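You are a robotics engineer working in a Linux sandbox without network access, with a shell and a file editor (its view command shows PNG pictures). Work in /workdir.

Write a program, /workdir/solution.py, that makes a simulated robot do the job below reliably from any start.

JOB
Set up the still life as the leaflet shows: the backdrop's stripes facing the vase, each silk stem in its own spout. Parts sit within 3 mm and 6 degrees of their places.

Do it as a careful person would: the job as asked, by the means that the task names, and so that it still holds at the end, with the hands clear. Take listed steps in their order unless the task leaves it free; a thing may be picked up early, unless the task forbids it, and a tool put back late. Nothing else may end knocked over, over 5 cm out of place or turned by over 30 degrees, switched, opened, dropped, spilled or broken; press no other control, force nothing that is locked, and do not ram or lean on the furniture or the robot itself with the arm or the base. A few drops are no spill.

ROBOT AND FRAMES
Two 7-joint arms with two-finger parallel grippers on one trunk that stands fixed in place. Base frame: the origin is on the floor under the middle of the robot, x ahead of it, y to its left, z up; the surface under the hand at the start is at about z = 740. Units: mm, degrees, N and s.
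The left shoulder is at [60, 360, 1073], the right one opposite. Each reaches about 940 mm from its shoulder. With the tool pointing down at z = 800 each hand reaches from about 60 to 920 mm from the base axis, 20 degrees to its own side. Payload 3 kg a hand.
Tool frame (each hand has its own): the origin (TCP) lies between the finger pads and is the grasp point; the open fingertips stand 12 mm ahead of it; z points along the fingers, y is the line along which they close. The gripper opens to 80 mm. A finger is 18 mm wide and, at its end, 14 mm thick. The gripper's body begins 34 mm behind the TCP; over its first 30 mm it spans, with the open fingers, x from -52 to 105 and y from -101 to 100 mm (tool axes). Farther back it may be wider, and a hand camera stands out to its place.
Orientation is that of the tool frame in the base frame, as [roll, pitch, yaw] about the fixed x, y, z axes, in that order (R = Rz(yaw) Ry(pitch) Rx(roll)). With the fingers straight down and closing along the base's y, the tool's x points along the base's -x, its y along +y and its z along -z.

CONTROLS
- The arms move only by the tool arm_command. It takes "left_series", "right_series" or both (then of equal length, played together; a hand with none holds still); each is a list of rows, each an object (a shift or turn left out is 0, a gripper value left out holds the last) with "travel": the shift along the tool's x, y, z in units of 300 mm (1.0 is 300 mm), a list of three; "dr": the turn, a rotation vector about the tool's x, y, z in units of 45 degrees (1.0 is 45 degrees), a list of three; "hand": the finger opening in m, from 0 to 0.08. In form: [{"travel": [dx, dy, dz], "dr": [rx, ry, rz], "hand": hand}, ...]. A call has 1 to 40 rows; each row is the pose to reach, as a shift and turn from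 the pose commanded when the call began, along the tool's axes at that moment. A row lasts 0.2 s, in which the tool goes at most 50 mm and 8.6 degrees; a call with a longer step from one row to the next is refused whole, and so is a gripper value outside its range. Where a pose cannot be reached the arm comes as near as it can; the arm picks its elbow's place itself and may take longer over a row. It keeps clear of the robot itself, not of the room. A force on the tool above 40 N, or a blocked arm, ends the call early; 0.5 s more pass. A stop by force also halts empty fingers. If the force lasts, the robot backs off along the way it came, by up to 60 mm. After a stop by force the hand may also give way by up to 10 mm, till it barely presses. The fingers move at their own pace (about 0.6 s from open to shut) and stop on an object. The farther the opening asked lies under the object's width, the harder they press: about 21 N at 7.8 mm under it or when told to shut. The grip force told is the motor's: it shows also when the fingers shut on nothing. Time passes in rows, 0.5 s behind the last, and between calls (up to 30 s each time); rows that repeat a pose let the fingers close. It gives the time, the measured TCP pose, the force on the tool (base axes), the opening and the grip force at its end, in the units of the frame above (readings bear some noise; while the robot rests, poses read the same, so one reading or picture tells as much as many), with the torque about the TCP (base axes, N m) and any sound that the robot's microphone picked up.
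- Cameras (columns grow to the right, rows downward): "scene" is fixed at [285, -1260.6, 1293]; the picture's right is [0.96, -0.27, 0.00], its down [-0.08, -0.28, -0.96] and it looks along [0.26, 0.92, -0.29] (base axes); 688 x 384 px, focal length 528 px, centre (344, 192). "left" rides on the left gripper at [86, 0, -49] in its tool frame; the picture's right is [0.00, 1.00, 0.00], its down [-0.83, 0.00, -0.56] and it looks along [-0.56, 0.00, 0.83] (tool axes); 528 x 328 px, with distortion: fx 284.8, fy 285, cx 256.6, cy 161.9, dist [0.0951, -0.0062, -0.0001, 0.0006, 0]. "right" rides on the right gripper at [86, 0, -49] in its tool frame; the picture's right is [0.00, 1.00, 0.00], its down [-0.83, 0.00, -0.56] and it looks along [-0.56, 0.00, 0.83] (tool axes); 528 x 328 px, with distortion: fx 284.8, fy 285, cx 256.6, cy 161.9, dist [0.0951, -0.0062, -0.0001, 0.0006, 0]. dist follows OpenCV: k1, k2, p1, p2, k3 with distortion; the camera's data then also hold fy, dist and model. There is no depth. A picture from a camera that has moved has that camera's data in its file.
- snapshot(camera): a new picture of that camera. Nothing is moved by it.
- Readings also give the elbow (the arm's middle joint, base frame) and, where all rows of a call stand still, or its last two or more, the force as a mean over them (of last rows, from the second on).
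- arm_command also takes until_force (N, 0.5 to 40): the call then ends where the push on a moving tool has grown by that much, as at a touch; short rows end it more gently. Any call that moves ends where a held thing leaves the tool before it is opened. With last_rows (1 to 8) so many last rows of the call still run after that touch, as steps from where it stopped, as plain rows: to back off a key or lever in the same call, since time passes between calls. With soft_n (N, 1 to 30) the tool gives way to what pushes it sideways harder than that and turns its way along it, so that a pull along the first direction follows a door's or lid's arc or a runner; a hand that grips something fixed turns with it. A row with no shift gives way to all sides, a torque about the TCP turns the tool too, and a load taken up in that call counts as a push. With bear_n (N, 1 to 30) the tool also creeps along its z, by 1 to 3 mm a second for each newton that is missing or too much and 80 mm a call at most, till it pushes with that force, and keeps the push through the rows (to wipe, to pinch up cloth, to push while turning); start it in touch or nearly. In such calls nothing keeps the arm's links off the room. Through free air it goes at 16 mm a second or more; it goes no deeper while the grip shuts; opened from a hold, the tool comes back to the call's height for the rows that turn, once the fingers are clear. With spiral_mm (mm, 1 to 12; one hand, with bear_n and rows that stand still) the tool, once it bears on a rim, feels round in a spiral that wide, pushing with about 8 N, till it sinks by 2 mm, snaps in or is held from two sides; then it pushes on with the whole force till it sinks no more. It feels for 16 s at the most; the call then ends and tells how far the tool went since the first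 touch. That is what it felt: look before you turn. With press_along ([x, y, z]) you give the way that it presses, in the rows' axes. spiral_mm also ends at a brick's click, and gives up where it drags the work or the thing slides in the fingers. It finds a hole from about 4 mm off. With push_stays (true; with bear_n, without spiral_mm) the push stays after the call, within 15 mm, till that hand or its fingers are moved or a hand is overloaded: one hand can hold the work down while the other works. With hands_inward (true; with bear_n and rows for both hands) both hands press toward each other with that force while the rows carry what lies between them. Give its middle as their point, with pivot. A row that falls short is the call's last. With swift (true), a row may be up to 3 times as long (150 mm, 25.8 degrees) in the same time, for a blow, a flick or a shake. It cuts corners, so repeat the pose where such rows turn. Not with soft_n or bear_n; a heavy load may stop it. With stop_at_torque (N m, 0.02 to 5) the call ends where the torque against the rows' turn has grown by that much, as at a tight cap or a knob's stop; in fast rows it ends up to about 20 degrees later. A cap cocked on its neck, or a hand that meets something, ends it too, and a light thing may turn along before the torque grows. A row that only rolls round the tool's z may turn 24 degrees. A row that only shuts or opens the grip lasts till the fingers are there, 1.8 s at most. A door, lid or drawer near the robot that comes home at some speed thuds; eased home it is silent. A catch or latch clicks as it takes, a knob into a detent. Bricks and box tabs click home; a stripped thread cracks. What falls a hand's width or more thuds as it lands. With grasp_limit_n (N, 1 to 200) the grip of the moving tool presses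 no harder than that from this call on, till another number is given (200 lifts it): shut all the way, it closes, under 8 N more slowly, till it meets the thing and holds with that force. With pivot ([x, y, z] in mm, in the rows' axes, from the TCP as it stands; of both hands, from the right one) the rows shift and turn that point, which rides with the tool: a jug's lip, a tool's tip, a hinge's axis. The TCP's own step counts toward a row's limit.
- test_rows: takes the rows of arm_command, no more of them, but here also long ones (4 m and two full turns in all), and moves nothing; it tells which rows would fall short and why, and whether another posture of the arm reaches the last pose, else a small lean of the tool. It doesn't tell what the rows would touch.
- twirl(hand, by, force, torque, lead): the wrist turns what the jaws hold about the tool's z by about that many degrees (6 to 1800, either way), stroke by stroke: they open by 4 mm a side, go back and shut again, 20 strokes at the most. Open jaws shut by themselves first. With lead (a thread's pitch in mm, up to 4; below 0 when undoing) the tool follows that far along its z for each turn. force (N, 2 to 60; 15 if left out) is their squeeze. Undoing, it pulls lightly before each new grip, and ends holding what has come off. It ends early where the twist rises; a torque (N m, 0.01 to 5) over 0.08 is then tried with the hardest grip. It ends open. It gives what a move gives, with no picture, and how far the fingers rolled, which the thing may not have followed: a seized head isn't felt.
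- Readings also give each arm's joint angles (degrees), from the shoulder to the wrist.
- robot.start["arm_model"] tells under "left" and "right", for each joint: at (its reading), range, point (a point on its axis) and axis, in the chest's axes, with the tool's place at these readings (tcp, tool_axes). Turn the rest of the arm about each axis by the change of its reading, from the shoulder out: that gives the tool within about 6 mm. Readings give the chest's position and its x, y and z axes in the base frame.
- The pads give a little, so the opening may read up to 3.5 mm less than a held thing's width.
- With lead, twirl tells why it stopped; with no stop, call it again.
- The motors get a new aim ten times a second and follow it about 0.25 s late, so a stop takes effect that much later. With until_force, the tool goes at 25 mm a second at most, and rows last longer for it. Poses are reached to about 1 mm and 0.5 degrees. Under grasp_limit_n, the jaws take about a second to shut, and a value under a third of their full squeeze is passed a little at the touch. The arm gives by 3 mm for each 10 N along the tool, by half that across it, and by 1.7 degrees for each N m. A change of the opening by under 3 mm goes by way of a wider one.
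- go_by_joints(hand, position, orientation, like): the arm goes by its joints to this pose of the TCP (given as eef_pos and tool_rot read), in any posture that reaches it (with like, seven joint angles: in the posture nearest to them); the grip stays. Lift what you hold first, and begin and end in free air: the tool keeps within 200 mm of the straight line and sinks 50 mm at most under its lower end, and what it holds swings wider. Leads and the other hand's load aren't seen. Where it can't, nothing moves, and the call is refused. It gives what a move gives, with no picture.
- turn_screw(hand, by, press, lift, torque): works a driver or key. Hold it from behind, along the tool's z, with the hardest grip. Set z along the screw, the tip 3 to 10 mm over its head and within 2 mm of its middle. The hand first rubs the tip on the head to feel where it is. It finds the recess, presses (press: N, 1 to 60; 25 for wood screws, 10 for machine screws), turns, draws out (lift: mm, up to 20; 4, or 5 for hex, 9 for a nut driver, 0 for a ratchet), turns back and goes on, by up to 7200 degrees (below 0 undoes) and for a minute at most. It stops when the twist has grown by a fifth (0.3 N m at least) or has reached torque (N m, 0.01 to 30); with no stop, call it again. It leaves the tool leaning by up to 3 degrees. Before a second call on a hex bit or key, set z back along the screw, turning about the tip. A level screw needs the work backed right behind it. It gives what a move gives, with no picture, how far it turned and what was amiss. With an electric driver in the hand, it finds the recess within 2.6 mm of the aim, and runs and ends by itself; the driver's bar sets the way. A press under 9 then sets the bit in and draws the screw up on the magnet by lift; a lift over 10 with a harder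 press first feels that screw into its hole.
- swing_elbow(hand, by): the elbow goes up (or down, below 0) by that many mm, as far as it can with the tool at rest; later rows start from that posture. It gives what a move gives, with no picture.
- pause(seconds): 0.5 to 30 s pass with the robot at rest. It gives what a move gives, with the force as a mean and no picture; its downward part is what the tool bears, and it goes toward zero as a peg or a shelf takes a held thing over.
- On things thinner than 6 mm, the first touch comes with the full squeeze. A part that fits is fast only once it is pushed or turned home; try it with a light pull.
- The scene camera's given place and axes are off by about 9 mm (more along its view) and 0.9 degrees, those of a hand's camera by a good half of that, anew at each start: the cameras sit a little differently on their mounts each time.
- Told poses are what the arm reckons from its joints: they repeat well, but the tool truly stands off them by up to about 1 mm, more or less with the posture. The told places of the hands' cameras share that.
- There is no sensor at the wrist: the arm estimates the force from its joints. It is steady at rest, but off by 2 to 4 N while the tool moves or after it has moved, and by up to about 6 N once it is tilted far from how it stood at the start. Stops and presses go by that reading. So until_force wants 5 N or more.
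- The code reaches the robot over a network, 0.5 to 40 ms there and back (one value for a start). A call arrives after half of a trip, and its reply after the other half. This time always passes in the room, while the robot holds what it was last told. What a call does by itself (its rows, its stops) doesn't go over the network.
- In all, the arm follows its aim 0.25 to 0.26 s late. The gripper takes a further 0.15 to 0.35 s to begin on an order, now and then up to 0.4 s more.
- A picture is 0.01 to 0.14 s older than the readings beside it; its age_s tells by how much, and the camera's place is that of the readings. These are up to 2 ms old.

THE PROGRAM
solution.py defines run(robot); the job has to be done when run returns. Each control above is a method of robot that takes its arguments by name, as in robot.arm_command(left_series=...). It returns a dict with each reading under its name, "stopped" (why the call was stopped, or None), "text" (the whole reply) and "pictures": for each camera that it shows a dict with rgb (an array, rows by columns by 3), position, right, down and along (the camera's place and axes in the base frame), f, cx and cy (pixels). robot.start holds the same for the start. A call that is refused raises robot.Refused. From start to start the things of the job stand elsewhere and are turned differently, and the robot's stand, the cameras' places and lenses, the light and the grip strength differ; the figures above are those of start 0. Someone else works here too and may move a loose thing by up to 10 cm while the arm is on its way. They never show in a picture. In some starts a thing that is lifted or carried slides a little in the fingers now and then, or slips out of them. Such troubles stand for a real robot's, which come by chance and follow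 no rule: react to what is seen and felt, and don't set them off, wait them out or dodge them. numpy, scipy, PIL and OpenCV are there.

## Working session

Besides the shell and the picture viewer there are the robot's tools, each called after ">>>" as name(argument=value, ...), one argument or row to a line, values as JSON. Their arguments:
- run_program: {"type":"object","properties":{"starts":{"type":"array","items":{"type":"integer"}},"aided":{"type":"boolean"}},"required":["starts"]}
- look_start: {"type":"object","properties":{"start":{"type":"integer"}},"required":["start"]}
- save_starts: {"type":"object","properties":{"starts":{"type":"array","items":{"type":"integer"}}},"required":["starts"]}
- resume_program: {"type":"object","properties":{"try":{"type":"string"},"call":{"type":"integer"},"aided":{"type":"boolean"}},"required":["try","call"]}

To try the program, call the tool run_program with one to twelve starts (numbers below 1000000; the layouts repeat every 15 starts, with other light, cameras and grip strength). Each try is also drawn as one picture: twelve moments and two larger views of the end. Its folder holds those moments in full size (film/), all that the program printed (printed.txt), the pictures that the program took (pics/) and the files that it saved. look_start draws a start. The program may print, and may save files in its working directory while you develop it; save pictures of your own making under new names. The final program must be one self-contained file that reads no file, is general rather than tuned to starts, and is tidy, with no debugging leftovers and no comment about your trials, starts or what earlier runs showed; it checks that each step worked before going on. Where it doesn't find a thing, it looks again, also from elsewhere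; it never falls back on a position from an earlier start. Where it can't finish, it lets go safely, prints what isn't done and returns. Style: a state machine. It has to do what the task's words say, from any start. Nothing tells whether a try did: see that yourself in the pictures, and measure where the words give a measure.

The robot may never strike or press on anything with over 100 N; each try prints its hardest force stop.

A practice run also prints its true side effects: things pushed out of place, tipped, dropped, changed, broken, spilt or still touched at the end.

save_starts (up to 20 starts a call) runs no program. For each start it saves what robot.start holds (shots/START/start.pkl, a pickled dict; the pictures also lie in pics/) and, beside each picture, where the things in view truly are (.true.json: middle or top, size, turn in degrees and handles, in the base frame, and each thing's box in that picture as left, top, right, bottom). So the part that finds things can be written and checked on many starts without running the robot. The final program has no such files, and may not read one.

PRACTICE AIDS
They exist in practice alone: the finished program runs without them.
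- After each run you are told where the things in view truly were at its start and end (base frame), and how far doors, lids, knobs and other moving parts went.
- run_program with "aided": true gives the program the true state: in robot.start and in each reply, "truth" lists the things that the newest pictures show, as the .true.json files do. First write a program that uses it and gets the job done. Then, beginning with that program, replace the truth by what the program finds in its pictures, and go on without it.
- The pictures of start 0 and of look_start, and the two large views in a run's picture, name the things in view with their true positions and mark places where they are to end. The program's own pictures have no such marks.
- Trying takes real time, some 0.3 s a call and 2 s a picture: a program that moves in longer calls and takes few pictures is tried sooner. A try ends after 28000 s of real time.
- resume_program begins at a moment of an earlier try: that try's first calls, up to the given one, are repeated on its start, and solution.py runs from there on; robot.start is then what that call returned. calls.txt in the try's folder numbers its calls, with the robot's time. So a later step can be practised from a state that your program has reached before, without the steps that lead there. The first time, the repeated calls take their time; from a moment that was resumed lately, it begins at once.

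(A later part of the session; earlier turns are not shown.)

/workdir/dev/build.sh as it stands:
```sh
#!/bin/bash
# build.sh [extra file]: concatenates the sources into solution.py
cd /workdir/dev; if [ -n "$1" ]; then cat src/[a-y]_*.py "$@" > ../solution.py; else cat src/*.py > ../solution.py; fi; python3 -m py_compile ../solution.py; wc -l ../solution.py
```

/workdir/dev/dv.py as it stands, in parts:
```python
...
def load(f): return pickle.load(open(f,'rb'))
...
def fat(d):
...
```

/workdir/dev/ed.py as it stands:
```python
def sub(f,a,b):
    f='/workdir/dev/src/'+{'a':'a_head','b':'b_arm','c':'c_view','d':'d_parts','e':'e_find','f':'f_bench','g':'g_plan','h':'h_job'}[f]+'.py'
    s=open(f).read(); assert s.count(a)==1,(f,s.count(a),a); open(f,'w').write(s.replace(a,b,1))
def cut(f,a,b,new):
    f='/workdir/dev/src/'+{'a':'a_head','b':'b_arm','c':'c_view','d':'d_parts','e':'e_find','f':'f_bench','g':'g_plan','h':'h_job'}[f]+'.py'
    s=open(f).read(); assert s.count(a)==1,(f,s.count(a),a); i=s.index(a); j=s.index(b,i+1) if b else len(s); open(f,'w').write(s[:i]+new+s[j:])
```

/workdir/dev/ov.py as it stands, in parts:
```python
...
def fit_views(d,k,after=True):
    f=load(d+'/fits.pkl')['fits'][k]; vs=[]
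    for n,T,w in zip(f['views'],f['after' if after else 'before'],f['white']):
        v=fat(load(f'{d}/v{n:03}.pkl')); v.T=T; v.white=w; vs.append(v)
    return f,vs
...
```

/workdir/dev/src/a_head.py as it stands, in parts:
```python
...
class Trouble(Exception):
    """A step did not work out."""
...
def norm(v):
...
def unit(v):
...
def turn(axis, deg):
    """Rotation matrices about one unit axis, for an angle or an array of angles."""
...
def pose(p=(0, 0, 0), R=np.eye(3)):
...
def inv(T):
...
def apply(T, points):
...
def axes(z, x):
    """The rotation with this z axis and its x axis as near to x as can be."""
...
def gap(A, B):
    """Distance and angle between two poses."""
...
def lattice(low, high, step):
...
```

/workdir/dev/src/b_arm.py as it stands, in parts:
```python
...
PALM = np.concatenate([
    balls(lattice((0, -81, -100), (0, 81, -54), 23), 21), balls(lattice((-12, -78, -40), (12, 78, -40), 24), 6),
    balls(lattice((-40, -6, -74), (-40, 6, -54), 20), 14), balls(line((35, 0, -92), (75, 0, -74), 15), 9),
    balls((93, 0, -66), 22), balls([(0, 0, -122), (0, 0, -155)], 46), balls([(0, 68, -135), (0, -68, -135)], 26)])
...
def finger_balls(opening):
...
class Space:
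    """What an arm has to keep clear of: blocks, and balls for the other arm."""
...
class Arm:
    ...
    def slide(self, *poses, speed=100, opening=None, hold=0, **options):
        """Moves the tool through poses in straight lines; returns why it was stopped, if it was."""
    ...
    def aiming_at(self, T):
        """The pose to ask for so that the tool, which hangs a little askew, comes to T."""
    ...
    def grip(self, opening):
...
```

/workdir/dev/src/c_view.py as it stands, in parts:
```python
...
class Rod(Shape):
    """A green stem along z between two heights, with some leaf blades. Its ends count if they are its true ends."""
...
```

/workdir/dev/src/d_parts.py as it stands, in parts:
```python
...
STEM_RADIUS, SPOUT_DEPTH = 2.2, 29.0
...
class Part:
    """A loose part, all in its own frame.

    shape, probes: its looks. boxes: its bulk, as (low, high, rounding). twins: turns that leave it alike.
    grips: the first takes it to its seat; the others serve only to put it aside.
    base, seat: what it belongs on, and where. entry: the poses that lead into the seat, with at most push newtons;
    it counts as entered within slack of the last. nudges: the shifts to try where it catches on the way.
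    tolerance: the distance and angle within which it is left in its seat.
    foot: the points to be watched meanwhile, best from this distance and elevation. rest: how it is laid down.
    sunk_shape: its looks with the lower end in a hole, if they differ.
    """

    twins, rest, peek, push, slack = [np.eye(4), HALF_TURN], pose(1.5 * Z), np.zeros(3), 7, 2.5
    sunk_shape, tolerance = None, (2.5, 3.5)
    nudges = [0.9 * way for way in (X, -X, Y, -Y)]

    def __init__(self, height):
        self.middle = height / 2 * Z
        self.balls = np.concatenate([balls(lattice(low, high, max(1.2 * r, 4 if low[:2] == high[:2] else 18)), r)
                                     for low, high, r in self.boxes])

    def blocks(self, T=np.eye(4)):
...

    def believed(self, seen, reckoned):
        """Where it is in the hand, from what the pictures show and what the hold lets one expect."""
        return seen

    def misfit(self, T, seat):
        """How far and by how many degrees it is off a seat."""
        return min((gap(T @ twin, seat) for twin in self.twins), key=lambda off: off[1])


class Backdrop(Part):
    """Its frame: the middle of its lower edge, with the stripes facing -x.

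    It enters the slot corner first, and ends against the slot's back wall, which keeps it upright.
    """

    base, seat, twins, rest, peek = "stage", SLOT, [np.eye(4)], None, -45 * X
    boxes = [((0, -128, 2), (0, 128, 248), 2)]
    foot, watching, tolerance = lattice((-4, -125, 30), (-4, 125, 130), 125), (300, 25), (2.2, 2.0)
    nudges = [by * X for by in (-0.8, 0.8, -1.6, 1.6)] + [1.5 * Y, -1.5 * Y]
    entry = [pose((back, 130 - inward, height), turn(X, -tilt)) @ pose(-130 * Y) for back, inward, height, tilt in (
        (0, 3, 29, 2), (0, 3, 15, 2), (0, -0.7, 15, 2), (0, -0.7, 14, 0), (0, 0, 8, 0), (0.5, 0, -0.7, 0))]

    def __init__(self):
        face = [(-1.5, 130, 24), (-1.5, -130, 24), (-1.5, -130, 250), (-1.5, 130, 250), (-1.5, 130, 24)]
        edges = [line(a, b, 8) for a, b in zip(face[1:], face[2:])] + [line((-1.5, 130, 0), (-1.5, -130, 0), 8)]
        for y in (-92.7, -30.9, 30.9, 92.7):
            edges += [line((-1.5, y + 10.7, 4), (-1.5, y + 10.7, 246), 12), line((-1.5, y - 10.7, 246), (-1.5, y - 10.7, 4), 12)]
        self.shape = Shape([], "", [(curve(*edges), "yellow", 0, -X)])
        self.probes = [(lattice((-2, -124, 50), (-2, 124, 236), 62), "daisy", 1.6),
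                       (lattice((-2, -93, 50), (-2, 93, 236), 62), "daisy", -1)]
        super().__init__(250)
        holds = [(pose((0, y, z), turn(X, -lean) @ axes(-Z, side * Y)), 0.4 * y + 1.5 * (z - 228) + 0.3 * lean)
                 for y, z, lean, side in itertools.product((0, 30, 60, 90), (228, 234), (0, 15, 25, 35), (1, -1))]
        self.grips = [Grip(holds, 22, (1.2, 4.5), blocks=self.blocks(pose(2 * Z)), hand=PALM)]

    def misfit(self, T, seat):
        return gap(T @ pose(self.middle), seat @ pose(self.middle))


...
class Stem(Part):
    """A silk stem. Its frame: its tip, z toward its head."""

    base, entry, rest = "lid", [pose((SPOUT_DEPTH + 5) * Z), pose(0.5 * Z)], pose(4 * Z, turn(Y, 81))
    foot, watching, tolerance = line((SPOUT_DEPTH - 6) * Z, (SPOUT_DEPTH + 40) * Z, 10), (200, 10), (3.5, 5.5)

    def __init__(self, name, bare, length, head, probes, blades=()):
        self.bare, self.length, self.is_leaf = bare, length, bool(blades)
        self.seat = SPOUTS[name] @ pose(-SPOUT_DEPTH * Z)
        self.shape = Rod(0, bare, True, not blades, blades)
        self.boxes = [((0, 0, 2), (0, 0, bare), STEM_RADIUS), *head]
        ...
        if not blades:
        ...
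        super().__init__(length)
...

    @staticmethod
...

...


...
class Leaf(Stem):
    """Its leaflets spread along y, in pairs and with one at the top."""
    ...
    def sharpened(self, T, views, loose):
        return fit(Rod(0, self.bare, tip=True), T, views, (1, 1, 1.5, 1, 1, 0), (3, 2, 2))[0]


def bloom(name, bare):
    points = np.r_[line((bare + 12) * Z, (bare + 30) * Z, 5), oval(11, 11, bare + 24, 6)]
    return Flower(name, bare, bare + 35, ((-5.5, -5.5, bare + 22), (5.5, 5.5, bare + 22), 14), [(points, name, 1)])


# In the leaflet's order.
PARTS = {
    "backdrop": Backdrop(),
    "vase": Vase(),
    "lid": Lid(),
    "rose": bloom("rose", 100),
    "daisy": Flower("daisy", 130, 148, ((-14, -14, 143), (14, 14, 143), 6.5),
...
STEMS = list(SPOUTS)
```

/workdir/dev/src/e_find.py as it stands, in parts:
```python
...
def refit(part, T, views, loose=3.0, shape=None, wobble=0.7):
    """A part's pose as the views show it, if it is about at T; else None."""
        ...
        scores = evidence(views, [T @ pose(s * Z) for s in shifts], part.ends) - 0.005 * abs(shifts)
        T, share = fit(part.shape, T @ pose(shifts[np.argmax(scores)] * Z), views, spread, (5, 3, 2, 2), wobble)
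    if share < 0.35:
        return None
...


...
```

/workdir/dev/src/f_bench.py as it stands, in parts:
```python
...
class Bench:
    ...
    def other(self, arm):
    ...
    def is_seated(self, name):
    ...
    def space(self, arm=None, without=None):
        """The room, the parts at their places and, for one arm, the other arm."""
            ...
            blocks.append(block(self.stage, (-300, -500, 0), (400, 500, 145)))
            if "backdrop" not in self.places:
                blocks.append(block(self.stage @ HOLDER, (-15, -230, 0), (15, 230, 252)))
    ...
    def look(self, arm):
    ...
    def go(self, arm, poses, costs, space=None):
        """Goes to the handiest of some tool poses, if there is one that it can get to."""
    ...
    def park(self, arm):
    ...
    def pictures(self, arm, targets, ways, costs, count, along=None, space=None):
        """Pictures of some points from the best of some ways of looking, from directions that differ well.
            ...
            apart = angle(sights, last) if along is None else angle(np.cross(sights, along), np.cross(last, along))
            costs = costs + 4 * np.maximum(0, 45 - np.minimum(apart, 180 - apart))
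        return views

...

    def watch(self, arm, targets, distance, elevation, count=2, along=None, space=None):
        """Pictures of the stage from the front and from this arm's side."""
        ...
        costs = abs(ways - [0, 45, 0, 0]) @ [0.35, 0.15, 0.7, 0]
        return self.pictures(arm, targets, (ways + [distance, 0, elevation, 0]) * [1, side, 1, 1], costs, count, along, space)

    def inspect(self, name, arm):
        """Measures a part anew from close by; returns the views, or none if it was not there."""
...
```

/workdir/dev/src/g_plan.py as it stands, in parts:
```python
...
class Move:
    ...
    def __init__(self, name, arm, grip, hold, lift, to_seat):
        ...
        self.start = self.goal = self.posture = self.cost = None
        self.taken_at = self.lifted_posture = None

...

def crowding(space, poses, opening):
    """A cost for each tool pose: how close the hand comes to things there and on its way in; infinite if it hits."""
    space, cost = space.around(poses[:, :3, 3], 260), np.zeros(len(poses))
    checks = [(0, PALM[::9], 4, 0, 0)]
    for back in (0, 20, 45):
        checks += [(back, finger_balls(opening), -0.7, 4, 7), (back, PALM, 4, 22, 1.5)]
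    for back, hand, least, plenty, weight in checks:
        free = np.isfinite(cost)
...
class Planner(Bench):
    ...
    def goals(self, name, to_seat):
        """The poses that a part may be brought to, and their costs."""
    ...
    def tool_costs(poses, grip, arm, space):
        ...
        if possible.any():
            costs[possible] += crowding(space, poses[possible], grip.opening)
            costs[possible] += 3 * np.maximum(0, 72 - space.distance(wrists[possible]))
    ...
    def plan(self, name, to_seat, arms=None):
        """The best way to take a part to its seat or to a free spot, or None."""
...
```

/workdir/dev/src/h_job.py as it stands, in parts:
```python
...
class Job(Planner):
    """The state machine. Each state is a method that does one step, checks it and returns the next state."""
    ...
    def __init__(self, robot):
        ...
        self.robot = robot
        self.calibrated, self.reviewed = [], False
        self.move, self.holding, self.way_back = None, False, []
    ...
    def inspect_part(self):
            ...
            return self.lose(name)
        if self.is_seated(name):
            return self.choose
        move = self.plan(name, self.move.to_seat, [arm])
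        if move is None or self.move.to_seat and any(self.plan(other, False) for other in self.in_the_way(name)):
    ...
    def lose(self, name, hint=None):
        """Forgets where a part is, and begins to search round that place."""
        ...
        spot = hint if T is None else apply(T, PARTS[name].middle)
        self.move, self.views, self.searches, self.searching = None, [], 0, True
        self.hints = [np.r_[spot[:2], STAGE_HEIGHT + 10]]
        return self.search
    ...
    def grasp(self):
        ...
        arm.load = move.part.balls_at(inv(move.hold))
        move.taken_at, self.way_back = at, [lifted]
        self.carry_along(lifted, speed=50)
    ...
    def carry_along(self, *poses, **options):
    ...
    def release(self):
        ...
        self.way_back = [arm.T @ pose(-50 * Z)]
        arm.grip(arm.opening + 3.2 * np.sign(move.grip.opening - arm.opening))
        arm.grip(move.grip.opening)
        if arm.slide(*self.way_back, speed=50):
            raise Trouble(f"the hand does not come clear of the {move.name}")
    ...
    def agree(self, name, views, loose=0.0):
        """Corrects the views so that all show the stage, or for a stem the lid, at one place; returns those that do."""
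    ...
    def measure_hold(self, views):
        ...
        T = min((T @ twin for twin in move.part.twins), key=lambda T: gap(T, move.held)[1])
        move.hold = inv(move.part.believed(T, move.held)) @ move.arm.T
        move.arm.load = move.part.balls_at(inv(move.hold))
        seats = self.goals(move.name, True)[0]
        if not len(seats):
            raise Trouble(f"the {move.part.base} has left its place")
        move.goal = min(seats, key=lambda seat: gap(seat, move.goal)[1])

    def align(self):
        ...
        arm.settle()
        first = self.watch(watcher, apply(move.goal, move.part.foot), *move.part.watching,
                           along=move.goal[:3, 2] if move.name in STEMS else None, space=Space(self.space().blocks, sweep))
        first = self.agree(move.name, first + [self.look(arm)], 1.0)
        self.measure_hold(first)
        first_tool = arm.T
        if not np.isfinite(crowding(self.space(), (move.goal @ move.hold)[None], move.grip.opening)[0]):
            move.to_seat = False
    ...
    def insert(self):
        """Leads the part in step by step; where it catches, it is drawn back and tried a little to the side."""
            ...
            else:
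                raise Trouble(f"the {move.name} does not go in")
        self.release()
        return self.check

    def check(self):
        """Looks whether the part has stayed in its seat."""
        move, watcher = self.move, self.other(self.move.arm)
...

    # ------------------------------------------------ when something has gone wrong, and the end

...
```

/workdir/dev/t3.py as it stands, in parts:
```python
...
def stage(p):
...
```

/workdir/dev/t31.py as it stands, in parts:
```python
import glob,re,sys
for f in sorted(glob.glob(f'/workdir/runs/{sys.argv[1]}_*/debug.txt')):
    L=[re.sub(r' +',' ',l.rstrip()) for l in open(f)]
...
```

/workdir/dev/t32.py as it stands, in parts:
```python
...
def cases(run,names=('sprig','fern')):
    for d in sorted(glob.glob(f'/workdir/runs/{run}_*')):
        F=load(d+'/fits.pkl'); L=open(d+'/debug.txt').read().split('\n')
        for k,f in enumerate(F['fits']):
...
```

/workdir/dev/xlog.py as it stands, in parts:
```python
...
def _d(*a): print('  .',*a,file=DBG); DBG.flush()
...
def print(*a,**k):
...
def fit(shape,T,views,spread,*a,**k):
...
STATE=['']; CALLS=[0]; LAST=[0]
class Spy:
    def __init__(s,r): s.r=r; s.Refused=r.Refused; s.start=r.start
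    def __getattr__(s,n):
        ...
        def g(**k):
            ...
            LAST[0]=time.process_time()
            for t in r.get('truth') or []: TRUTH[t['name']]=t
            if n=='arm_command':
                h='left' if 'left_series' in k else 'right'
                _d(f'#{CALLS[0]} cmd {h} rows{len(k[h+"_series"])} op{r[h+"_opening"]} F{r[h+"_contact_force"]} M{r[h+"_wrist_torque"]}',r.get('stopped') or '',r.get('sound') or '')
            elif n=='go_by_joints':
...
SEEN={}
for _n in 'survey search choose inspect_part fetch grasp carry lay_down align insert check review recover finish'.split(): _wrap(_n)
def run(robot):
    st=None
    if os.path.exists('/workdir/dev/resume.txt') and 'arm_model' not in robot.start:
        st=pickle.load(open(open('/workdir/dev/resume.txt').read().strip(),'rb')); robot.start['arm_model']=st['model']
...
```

```bash
cd /workdir/dev; cat > /tmp/e8.py <<'EOF'
import sys; sys.path.insert(0,'/workdir/dev')
from ed import *
sub('d','''    def misfit(self, T, seat):
        return gap(T @ pose(self.middle), seat @ pose(self.middle))
''','''    def believed(self, seen, reckoned):
        """Across the card, the fingers tell as much as the pictures."""
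        return seen @ pose(0.6 * apply(inv(seen) @ reckoned, 228 * Z) * X)

    def misfit(self, T, seat):
        """The slot holds its foot, so its lean tells best how far its middle is off."""
        off = inv(seat) @ T
        return max(norm(off[:3, 3] * [0.4, 0.5, 1]), abs(off[0, :3] @ self.middle)), gap(T, seat)[1]
''')
sub('d','(0, 0, 8, 0), (0.5, 0, -0.7, 0))]','(0, 0, 8, 0), (0, 0, -1.5, 0))]')
sub('d','''    It enters the slot corner first, and ends against the slot's back wall, which keeps it upright.
''','''    It enters the slot corner first. The slot has play, so it has to be left balanced on its edge.
''')
sub('d','''    boxes = [((0, -128, 2), (0, 128, 248), 2)]
''','''    boxes, easing = [((0, -128, 2), (0, 128, 248), 2)], (3.2, 6.5)
''')
sub('d','''    sunk_shape, tolerance = None, (2.5, 3.5)''','''    sunk_shape, tolerance, easing = None, (2.5, 3.5), (3.2,)''')
sub('d','''    tolerance: the distance and angle within which it is left in its seat.
''','''    easing: the steps by which the fingers let go. tolerance: the distance and angle within which it is left in its seat.
''')
sub('d','''    def misfit(self, T, seat):
        """How far and''','''    def resting(self, T):
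        """The pose in which to let go of it, once it is pushed home at T."""
        return T

    def misfit(self, T, seat):
        """How far and''')
sub('d','''    base, entry, rest = "lid", [pose((SPOUT_DEPTH + 5) * Z), pose(0.5 * Z)], pose(4 * Z, turn(Y, 81))
''','''    base, entry, rest, easing = "lid", [pose((SPOUT_DEPTH + 5) * Z), pose(0.5 * Z)], pose(4 * Z, turn(Y, 81)), ()
''')
sub('d','''        return fit(Rod(0, self.bare, tip=True), T, views, (1, 1, 1.5, 1, 1, 0), (3, 2, 2))[0]
''','''        return fit(Rod(0, self.bare, tip=True), T, views, (1, 1, 1.5, 1, 1, 0), (3, 2, 2))[0]

    def believed(self, seen, reckoned):
        """The fingers keep its roll better than the pictures show it."""
        return pose(seen[:3, 3], axes(seen[:3, 2], reckoned[:3, 0]))

    def resting(self, T):
        """Sagging as far as the spout lets it, so that it does not roll along a finger."""
        pivot = apply(T, SPOUT_DEPTH / 2 * Z)
        return pose(pivot, turn(unit(np.cross(Z, T[:3, 2])), 3)) @ pose(-pivot) @ T
''')
sub('h','move.hold = inv(move.part.believed(T, move.held)) @ move.arm.T','move.hold = inv(move.part.believed(T, move.arm.T @ inv(move.reckoned))) @ move.arm.T')
sub('h','''        move.taken_at, self.way_back = at, [lifted]''','''        move.taken_at, move.reckoned, self.way_back = at, move.hold, [lifted]''')
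sub('g','self.taken_at = self.lifted_posture = None','self.taken_at = self.reckoned = self.lifted_posture = None')
sub('h','''        arm.grip(arm.opening + 3.2 * np.sign(move.grip.opening - arm.opening))
        arm.grip(move.grip.opening)
''','''        for opening in arm.opening + np.sign(move.grip.opening - arm.opening) * np.array(move.part.easing):
            arm.grip(opening)
        arm.grip(move.grip.opening)
''')
sub('h','''                raise Trouble(f"the {move.name} does not go in")
        self.release()
''','''                raise Trouble(f"the {move.name} does not go in")
        resting = part.resting(move.held)
        if gap(resting, move.held)[1] > 1:
            arm.slide(arm.aiming_at(resting @ move.hold), speed=15, hold=2, until_force=part.push)
        self.release()
''')
# stem end search: only if it fits no worse
sub('e','''        T, share = fit(part.shape, T @ pose(shifts[np.argmax(scores)] * Z), views, spread, (5, 3, 2, 2), wobble)
''','''        other = fit(part.shape, T @ pose(shifts[np.argmax(scores)] * Z), views, spread, (5, 3, 2, 2), wobble)
        T, share = other if other[1] > share - 0.03 else (T, share)
''')
# no two pictures from one direction
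sub('f','''            costs = costs + 4 * np.maximum(0, 45 - np.minimum(apart, 180 - apart))
''','''            apart = np.minimum(apart, 180 - apart)
            costs = np.where(apart > 15, costs + 4 * np.maximum(0, 45 - apart), np.inf)
''')
# closed fingers too
sub('g','''def crowding(space, poses, opening):''','''def crowding(space, poses, grip):''')
sub('g','''    checks = [(0, PALM[::9], 4, 0, 0)]
    for back in (0, 20, 45):
        checks += [(back, finger_balls(opening), -0.7, 4, 7), (back, PALM, 4, 22, 1.5)]
''','''    checks = [(0, PALM[::9], 4, 0, 0), (0, finger_balls(np.mean(grip.width)), -0.7, 0, 7)]
    for back in (0, 20, 45):
        checks += [(back, finger_balls(grip.opening), -0.7, 4, 7), (back, PALM, 4, 22, 1.5)]
''')
sub('g','crowding(space, poses[possible], grip.opening)','crowding(space, poses[possible], grip)')
sub('h','(move.goal @ move.hold)[None], move.grip.opening)','(move.goal @ move.hold)[None], move.grip)')
cut('h','    def check(self):','    # ------------------------------------------------ when','''    def verify(self, name, views):
        """Measures a part in its seat, with more pictures while there is doubt; tells whether it is to be seen there."""
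        part, seen = PARTS[name], False
        for arm in [None, *self.arms.values()]:
            if arm:
                self.park(self.other(arm))
                views = views + self.watch_seat(arm, name, self.places[name])
            T = refit(part, self.places[name], self.agree(name, views), 2, part.sunk_shape, 0.7 * part.is_leaf)
            if T is not None:
                self.places[name], seen = T, True
                if self.is_seated(name):
                    break
        self.amiss = name
        return seen

    def check(self):
        """Looks whether the part has stayed in its seat."""
        move = self.move
        views = [self.look(move.arm)]
        self.park(move.arm)
        if not self.verify(move.name, views + self.watch_seat(self.other(move.arm), move.name, move.goal)):
            return self.lose(move.name)
        if self.is_seated(move.name):
            self.moves = self.searches = 0
            self.leeway[move.name] *= 1.4
        else:
            self.leeway[move.name] *= 1.12
        return self.choose

    def review(self):
        """A last look at the whole from either side; what has left its seat is taken up again."""
        self.reviewed, views = True, []
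        for arm in self.arms.values():
            self.park(self.other(arm))
            views += self.watch(arm, apply(self.stage, lattice((-22, -70, 70), (-22, 70, 210), 70)), 270, 15)
        for name in ["backdrop", "lid", *STEMS]:
            if not self.verify(name, views):
                return self.lose(name)
            if not self.is_seated(name):
                break
        return self.choose

''')
sub('h','''        first = self.watch(watcher, apply(move.goal, move.part.foot), *move.part.watching,
                           along=move.goal[:3, 2] if move.name in STEMS else None, space=Space(self.space().blocks, sweep))
''','''        first = self.watch_seat(watcher, move.name, move.goal, Space(self.space().blocks, sweep))
''')
sub('f','''    def inspect(self, name, arm):''','''    def watch_seat(self, arm, name, seat, space=None):
        part = PARTS[name]
        return self.watch(arm, apply(seat, part.foot), *part.watching, seat[:3, 2] if name in STEMS else None, space)

    def inspect(self, name, arm):''')
sub('f','def watch(self, arm, targets, distance, elevation, count=2, along=None, space=None):','def watch(self, arm, targets, distance, elevation, along=None, space=None):')
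sub('f','[1, side, 1, 1], costs, count, along, space)','[1, side, 1, 1], costs, 2, along, space)')
sub('d','''    sunk_shape, tolerance, easing = None, (2.5, 3.5), (3.2,)''','''    sunk_shape, tolerance, easing, is_leaf = None, (2.5, 3.5), (3.2,), False''')
sub('h','''        if self.is_seated(name):
            return self.choose
        move = self.plan(''','''        if self.is_seated(name) and name != self.amiss:
            return self.choose
        move = self.plan(''')
sub('h','''        self.calibrated, self.reviewed = [], False''','''        self.calibrated, self.reviewed, self.amiss = [], False, None''')
sub('h','''        self.move, self.views, self.searches, self.searching = None, [], 0, True
''','''        self.move, self.amiss, self.views, self.searches, self.searching = None, None, [], 0, True
''')
sub('h','''        self.amiss = name
        return seen''','''        self.amiss = None if self.is_seated(name) else name
        return seen''')
EOF
python3 /tmp/e8.py && ./build.sh xlog.py
cat > t34.py <<'EOF'
# offline review on saved views
from ov import *
import re
for d in sorted(glob.glob(f'/workdir/runs/{sys.argv[1]}_*')):
    F=load(d+'/fits.pkl'); L=open(d+'/debug.txt').read().split('\n')
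    i=next((i for i,l in enumerate(L) if l.startswith('review')),None)
    if i is None: continue
    ns=[int(l.split()[2]) for l in L[i:i+14] if '. view' in l][:4]
    st=load(sorted(glob.glob(d+'/state*.pkl'),key=lambda f:int(re.findall(r'(\d+)\.pkl',f)[0]))[[int(re.findall(r'(\d+)\.pkl',f)[0]) for f in sorted(glob.glob(d+'/state*.pkl'),key=lambda f:int(re.findall(r'(\d+)\.pkl',f)[0]))].index(int(L[i].split()[1][1:]))])
    j=Job.__new__(Job); j.stage=st['stage']; j.places=st['places']; j.leeway=st['leeway']
    vs=[fat(load(f'{d}/v{n:03}.pkl')) for n in ns]; out=d[-3:]
    for name in ['backdrop','lid']+STEMS:
        p=PARTS[name]
        try: ag=j.agree(name,vs)
        except Trouble: out+=f' {name[:4]} NOBASE'; continue
        T=refit(p,j.places[name],ag,2,p.sunk_shape,.7*p.is_leaf)
        if T is None: out+=f' {name[:4]} NONE'; continue
        j.places[name]=T; out+=f' {name[:4]}{len(ag)} {np.round(j.misfit(name),1)}'+('' if j.is_seated(name) else '!!')
    print(out)
EOF
python3 t34.py 027
```

```text
2226 ../solution.py
240 back4 [6.7 3.1]!! lid4 [1.6 1.2] rose4 [2.1 1.8] dais4 [0.8 4.4] popp4 [2.2 3.8] spri4 [2.7 4.6] fern4 [1.9 4. ]
241 back4 [4.1 1.9]!! lid4 [1.3 1.1] rose4 [0.6 2.8] dais4 [2.1 4.5] popp4 [1.8 3.8] spri4 [2.6 6. ] fern4 [1.5 4. ]
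243 back4 [0.7 0.4] lid4 [1.6 2. ] rose4 [1.2 4. ] dais4 [1.9 4. ] popp4 [1.7 3.4] spri4 [2.3 6.8] fern4 [1.4 8.4]!!
244 back4 [1.7 1.1] lid4 [0.3 0.3] rose4 [1.8 2.3] dais4 [1.  3.7] popp4 [2.  4.3] spri4 [2.4 4.4] fern4 [2.1 6.5]
245 back4 [0.8 0.4] lid4 [0.6 0.5] rose4 [0.5 2.8] dais4 [1.5 4.1] popp4 [1.6 3.7] spri4 [2.5 6. ] fern4 [1.8 4.6]
246 back4 [1.  0.3] lid4 [1.1 1. ] rose4 [1.1 3.7] dais4 [1.4 4.1] popp4 [1.9 4. ] spri4 [2.3 4.8] fern4 [2.  5.1]
247 back4 [0.5 0.5] lid4 [1.4 2.3] rose4 [1.1 2.9] dais4 [2.9 3.7] popp4 [2.  4.2] spri4 [2.6 4.9] fern4 [2.6 4.3]
248 back4 [0.5 0.4] lid4 [0.3 0.3] rose4 [1.  3.7] dais4 [1.2 3.7] popp4 [1.6 3.9] spri4 [2.2 6.3] fern4 [2.  5.7]
250 back4 [0.7 0.2] lid4 [1.  2.9] rose4 [0.8 2.8] dais4 [1.8 3.6] popp4 [1.9 4.3] spri4 [2.5 7.8]!! fern4 [2.5 4.6]
252 back4 [0.9 0.5] lid4 [0.9 1.6] rose4 [1.6 4. ] dais4 [1.6 4.2] popp4 [1.8 4. ] spri4 [2.3 4.8] fern4 [1.7 3.7]
254 back4 [0.6 0.5] lid4 [0.5 0.7] rose4 [1.  3.6] dais4 [1.6 4.3] popp4 [1.7 4.1] spri4 [2.1 5.6] fern4 [2.  5.5]
```

```bash
cd /workdir/dev; grep -n 'true striped\|place backdrop' ../runs/027_start241/debug.txt | cut -c1-140; python3 - <<'EOF'
import json,glob
for d in sorted(glob.glob('/workdir/runs/027_*')):
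    fs=sorted(glob.glob(d+'/pics/*.true.json'))
    out=[];last=None
    for f in fs:
        for t in json.load(open(f))['things']:
            if t['name']=='striped backdrop' and abs(t['yaw']+90)<3:
                v=(round(t['centre'][0]),t['tilt'])
                if v!=last: out.append((f.split('/')[-1][:3],t['centre'][0],t['tilt'])); last=v
    print(d[-3:],len(fs),out)
EOF
ls ../runs/027_start241/pics | head -5; ls ../runs/027_start241/film
```

```text
26:  . place backdrop [-49.1 335.4 -16.6] z[0.   0.04 1.  ] y[-1.  0.  0.]  [357.5  90. ]
27:  .    true striped backdrop [-50.1 339.7 108.6] 0.0 2
89:  . place backdrop [57.7 -1.5 -0.2] z[-0.01  0.    1.  ] y[ 0.  1. -0.] SEATED [2.3 0.7]
90:  .    true striped backdrop [ 55.9  -1.3 124.6] -90.0 1
665:  . place backdrop [57.9  1.3  0.2] z[ 0.02 -0.    1.  ] y[-0.  1.  0.] SEATED [2.6 1.2]
666:  .    true striped backdrop [ 59.9   0.7 124.6] -90.0 1
240 0 []
241 0 []
242 0 []
243 0 []
244 0 []
245 0 []
246 0 []
247 0 []
248 0 []
250 0 []
252 0 []
254 0 []
000_left.json
000_left.png
000_right.json
000_right.png
000_scene.json
00_0s.png
01_39s.png
02_96s.png
03_150s.png
04_207s.png
05_287s.png
06_440s.png
07_610s.png
08_752s.png
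09_888s.png
10_1094s.png
11_1256s.png
```

```bash
cd /workdir/dev; cat > /tmp/e9.py <<'EOF'
import sys; sys.path.insert(0,'/workdir/dev')
from ed import *
sub('h','''        resting = part.resting(move.held)
        if gap(resting, move.held)[1] > 1:
            arm.slide(arm.aiming_at(resting @ move.hold), speed=15, hold=2, until_force=part.push)
        self.release()
        return self.check
''','''        move.goal = move.held
        return self.leave

    def leave(self):
        """Brings the part, which is in its seat, to the pose in which it will stay, and lets go."""
        move, arm = self.move, self.move.arm
        arm.slide(arm.aiming_at(move.part.resting(move.goal) @ move.hold), speed=12, hold=2, until_force=move.part.push)
        self.release()
        return self.check
''')
sub('h','''        move.taken_at, move.reckoned, self.way_back = at, move.hold, [lifted]
        self.carry_along(lifted, speed=50)
''','''        move.taken_at, move.reckoned, self.way_back = at, move.hold, [lifted]
        if move.to_seat and move.part.has_play and len(self.tried[move.name]) % 3:
            seat = self.nearest_seat(move.held)
            if gap(seat, move.held)[0] < 6 and self.has_room(seat):
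                move.goal = seat
                return self.leave
        self.carry_along(lifted, speed=50)
''')
sub('h','''        seats = self.goals(move.name, True)[0]
        if not len(seats):
            raise Trouble(f"the {move.part.base} has left its place")
        move.goal = min(seats, key=lambda seat: gap(seat, move.goal)[1])
''','''        move.goal = self.nearest_seat(move.goal)

    def nearest_seat(self, T):
        seats = self.goals(self.move.name, True)[0]
        if not len(seats):
            raise Trouble(f"the {self.move.part.base} has left its place")
        return min(seats, key=lambda seat: gap(seat, T)[1])

    def has_room(self, T):
        """Whether the hand fits in with the part at T."""
        return np.isfinite(crowding(self.space(), (T @ self.move.hold)[None], self.move.grip)[0])
''')
sub('h','''        if not np.isfinite(crowding(self.space(), (move.goal @ move.hold)[None], move.grip)[0]):
''','''        if not self.has_room(move.goal):
''')
sub('d','''    sunk_shape, tolerance, easing, is_leaf = None, (2.5, 3.5), (3.2,), False''','''    sunk_shape, tolerance, easing, has_play, is_leaf = None, (2.5, 3.5), (3.2,), False, False''')
sub('d','''    boxes, easing = [((0, -128, 2), (0, 128, 248), 2)], (3.2, 6.5)''','''    boxes, easing, has_play = [((0, -128, 2), (0, 128, 248), 2)], (3.2, 6.5), True''')
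sub('d','''pose(4 * Z, turn(Y, 81)), ()
''','''pose(4 * Z, turn(Y, 81))
    easing, has_play = (), True
''')
sub('d','base, entry, rest, easing = "lid"','base, entry, rest = "lid"')
sub('d','''    sunk_shape: its looks with''','''    has_play: it can be set straight in its seat. sunk_shape: its looks with''')
s=open('xlog.py').read()
s=s.replace("align insert check","align insert leave check")
s=s.replace("""            for t in r.get('truth') or []: TRUTH[t['name']]=t
""","""            note_truth(r)
            j=JOB[0]; m=j.move
            if n=='arm_command' and m and AIDED[0] and (m.part.is_leaf and STATE[0] in('grasp','leave') or m.name=='backdrop' and STATE[0]=='leave'):
                note_truth(s.r.snapshot(camera='scene')); CALLS[0]+=1; t=TRUTH.get(FULL[m.name]); j.readings.update({k_:v for k_,v in r.items() if k_!='pictures'})
                H=m.held; y=H[:3,1]*np.sign(H[1,1])
                if t: STEP[0]=f"T{(np.array(t['centre'])-j.stage[:3,3]).round(1)} yaw{t['yaw']:.0f} B{(apply(H,m.part.middle)-j.stage[:3,3]).round(1)} yaw{np.degrees(np.arctan2(-y[1],-y[0])):.0f}"
""")
s=s.replace("""                _d(f'#{CALLS[0]} cmd {h} rows{len(k[h+"_series"])} op{r[h+"_opening"]} F{r[h+"_contact_force"]} M{r[h+"_wrist_torque"]}',r.get('stopped') or '',r.get('sound') or '')""",
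"""                _d(f'#{CALLS[0]} cmd {h} rows{len(k[h+"_series"])} op{r[h+"_opening"]} F{r[h+"_contact_force"]}',STEP[0],(r.get('stopped') or '').replace('the force on the tool changed by as much as was asked','TOUCH').split(';')[0][:110],r.get('sound') or ''); STEP[0]=''""")
s=s.replace("class Spy:","""STEP=['']; AIDED=[False]; LOGGED={}
FULL=dict(backdrop='striped backdrop',vase='flat vase',lid='five spout lid',sprig='silk leaf sprig',fern='silk fern',rose='silk rose',daisy='silk daisy',poppy='silk poppy')
def note_truth(r):
    j=JOB[0]
    for t in r.get('truth') or []:
        TRUTH[t['name']]=t; AIDED[0]=True; n=t['name']; o=LOGGED.setdefault(n,t)
        if j.move and FULL[j.move.name]==n and STATE[0] not in('inspect_part','fetch','check'): LOGGED[n]=t
        elif j.stage is not None and (norm(np.subtract(o['centre'],t['centre']))>1.2 or n in('silk fern','silk leaf sprig') and abs(o['yaw']-t['yaw'])>2):
            _d('MOVED',n,(np.array(o['centre'])-j.stage[:3,3]).round(1),o['yaw'],'->',(np.array(t['centre'])-j.stage[:3,3]).round(1),t['yaw'],t.get('tilt')); LOGGED[n]=t
class Spy:""")
s=s.replace("""    if st:
        j.stage""","""    if int(abs(robot.start['left_eef_pos'][0])*10)%2: Leaf.resting=lambda self,T:T; _d('NO PRELEAN')
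    if st:
        j.stage""")
open('xlog.py','w').write(s)
EOF
python3 /tmp/e9.py && ./build.sh xlog.py; python3 - <<'EOF'
import json
print([t['name'] for t in json.load(open('/workdir/shots/0/pics/000_scene.true.json'))['things']])
EOF
```

```text
2258 ../solution.py
['striped backdrop', 'flat vase', 'five spout lid', 'silk fern', 'silk daisy', 'silk rose', 'silk poppy', 'silk leaf sprig', 'still life stage', 'flower leaflet']
```

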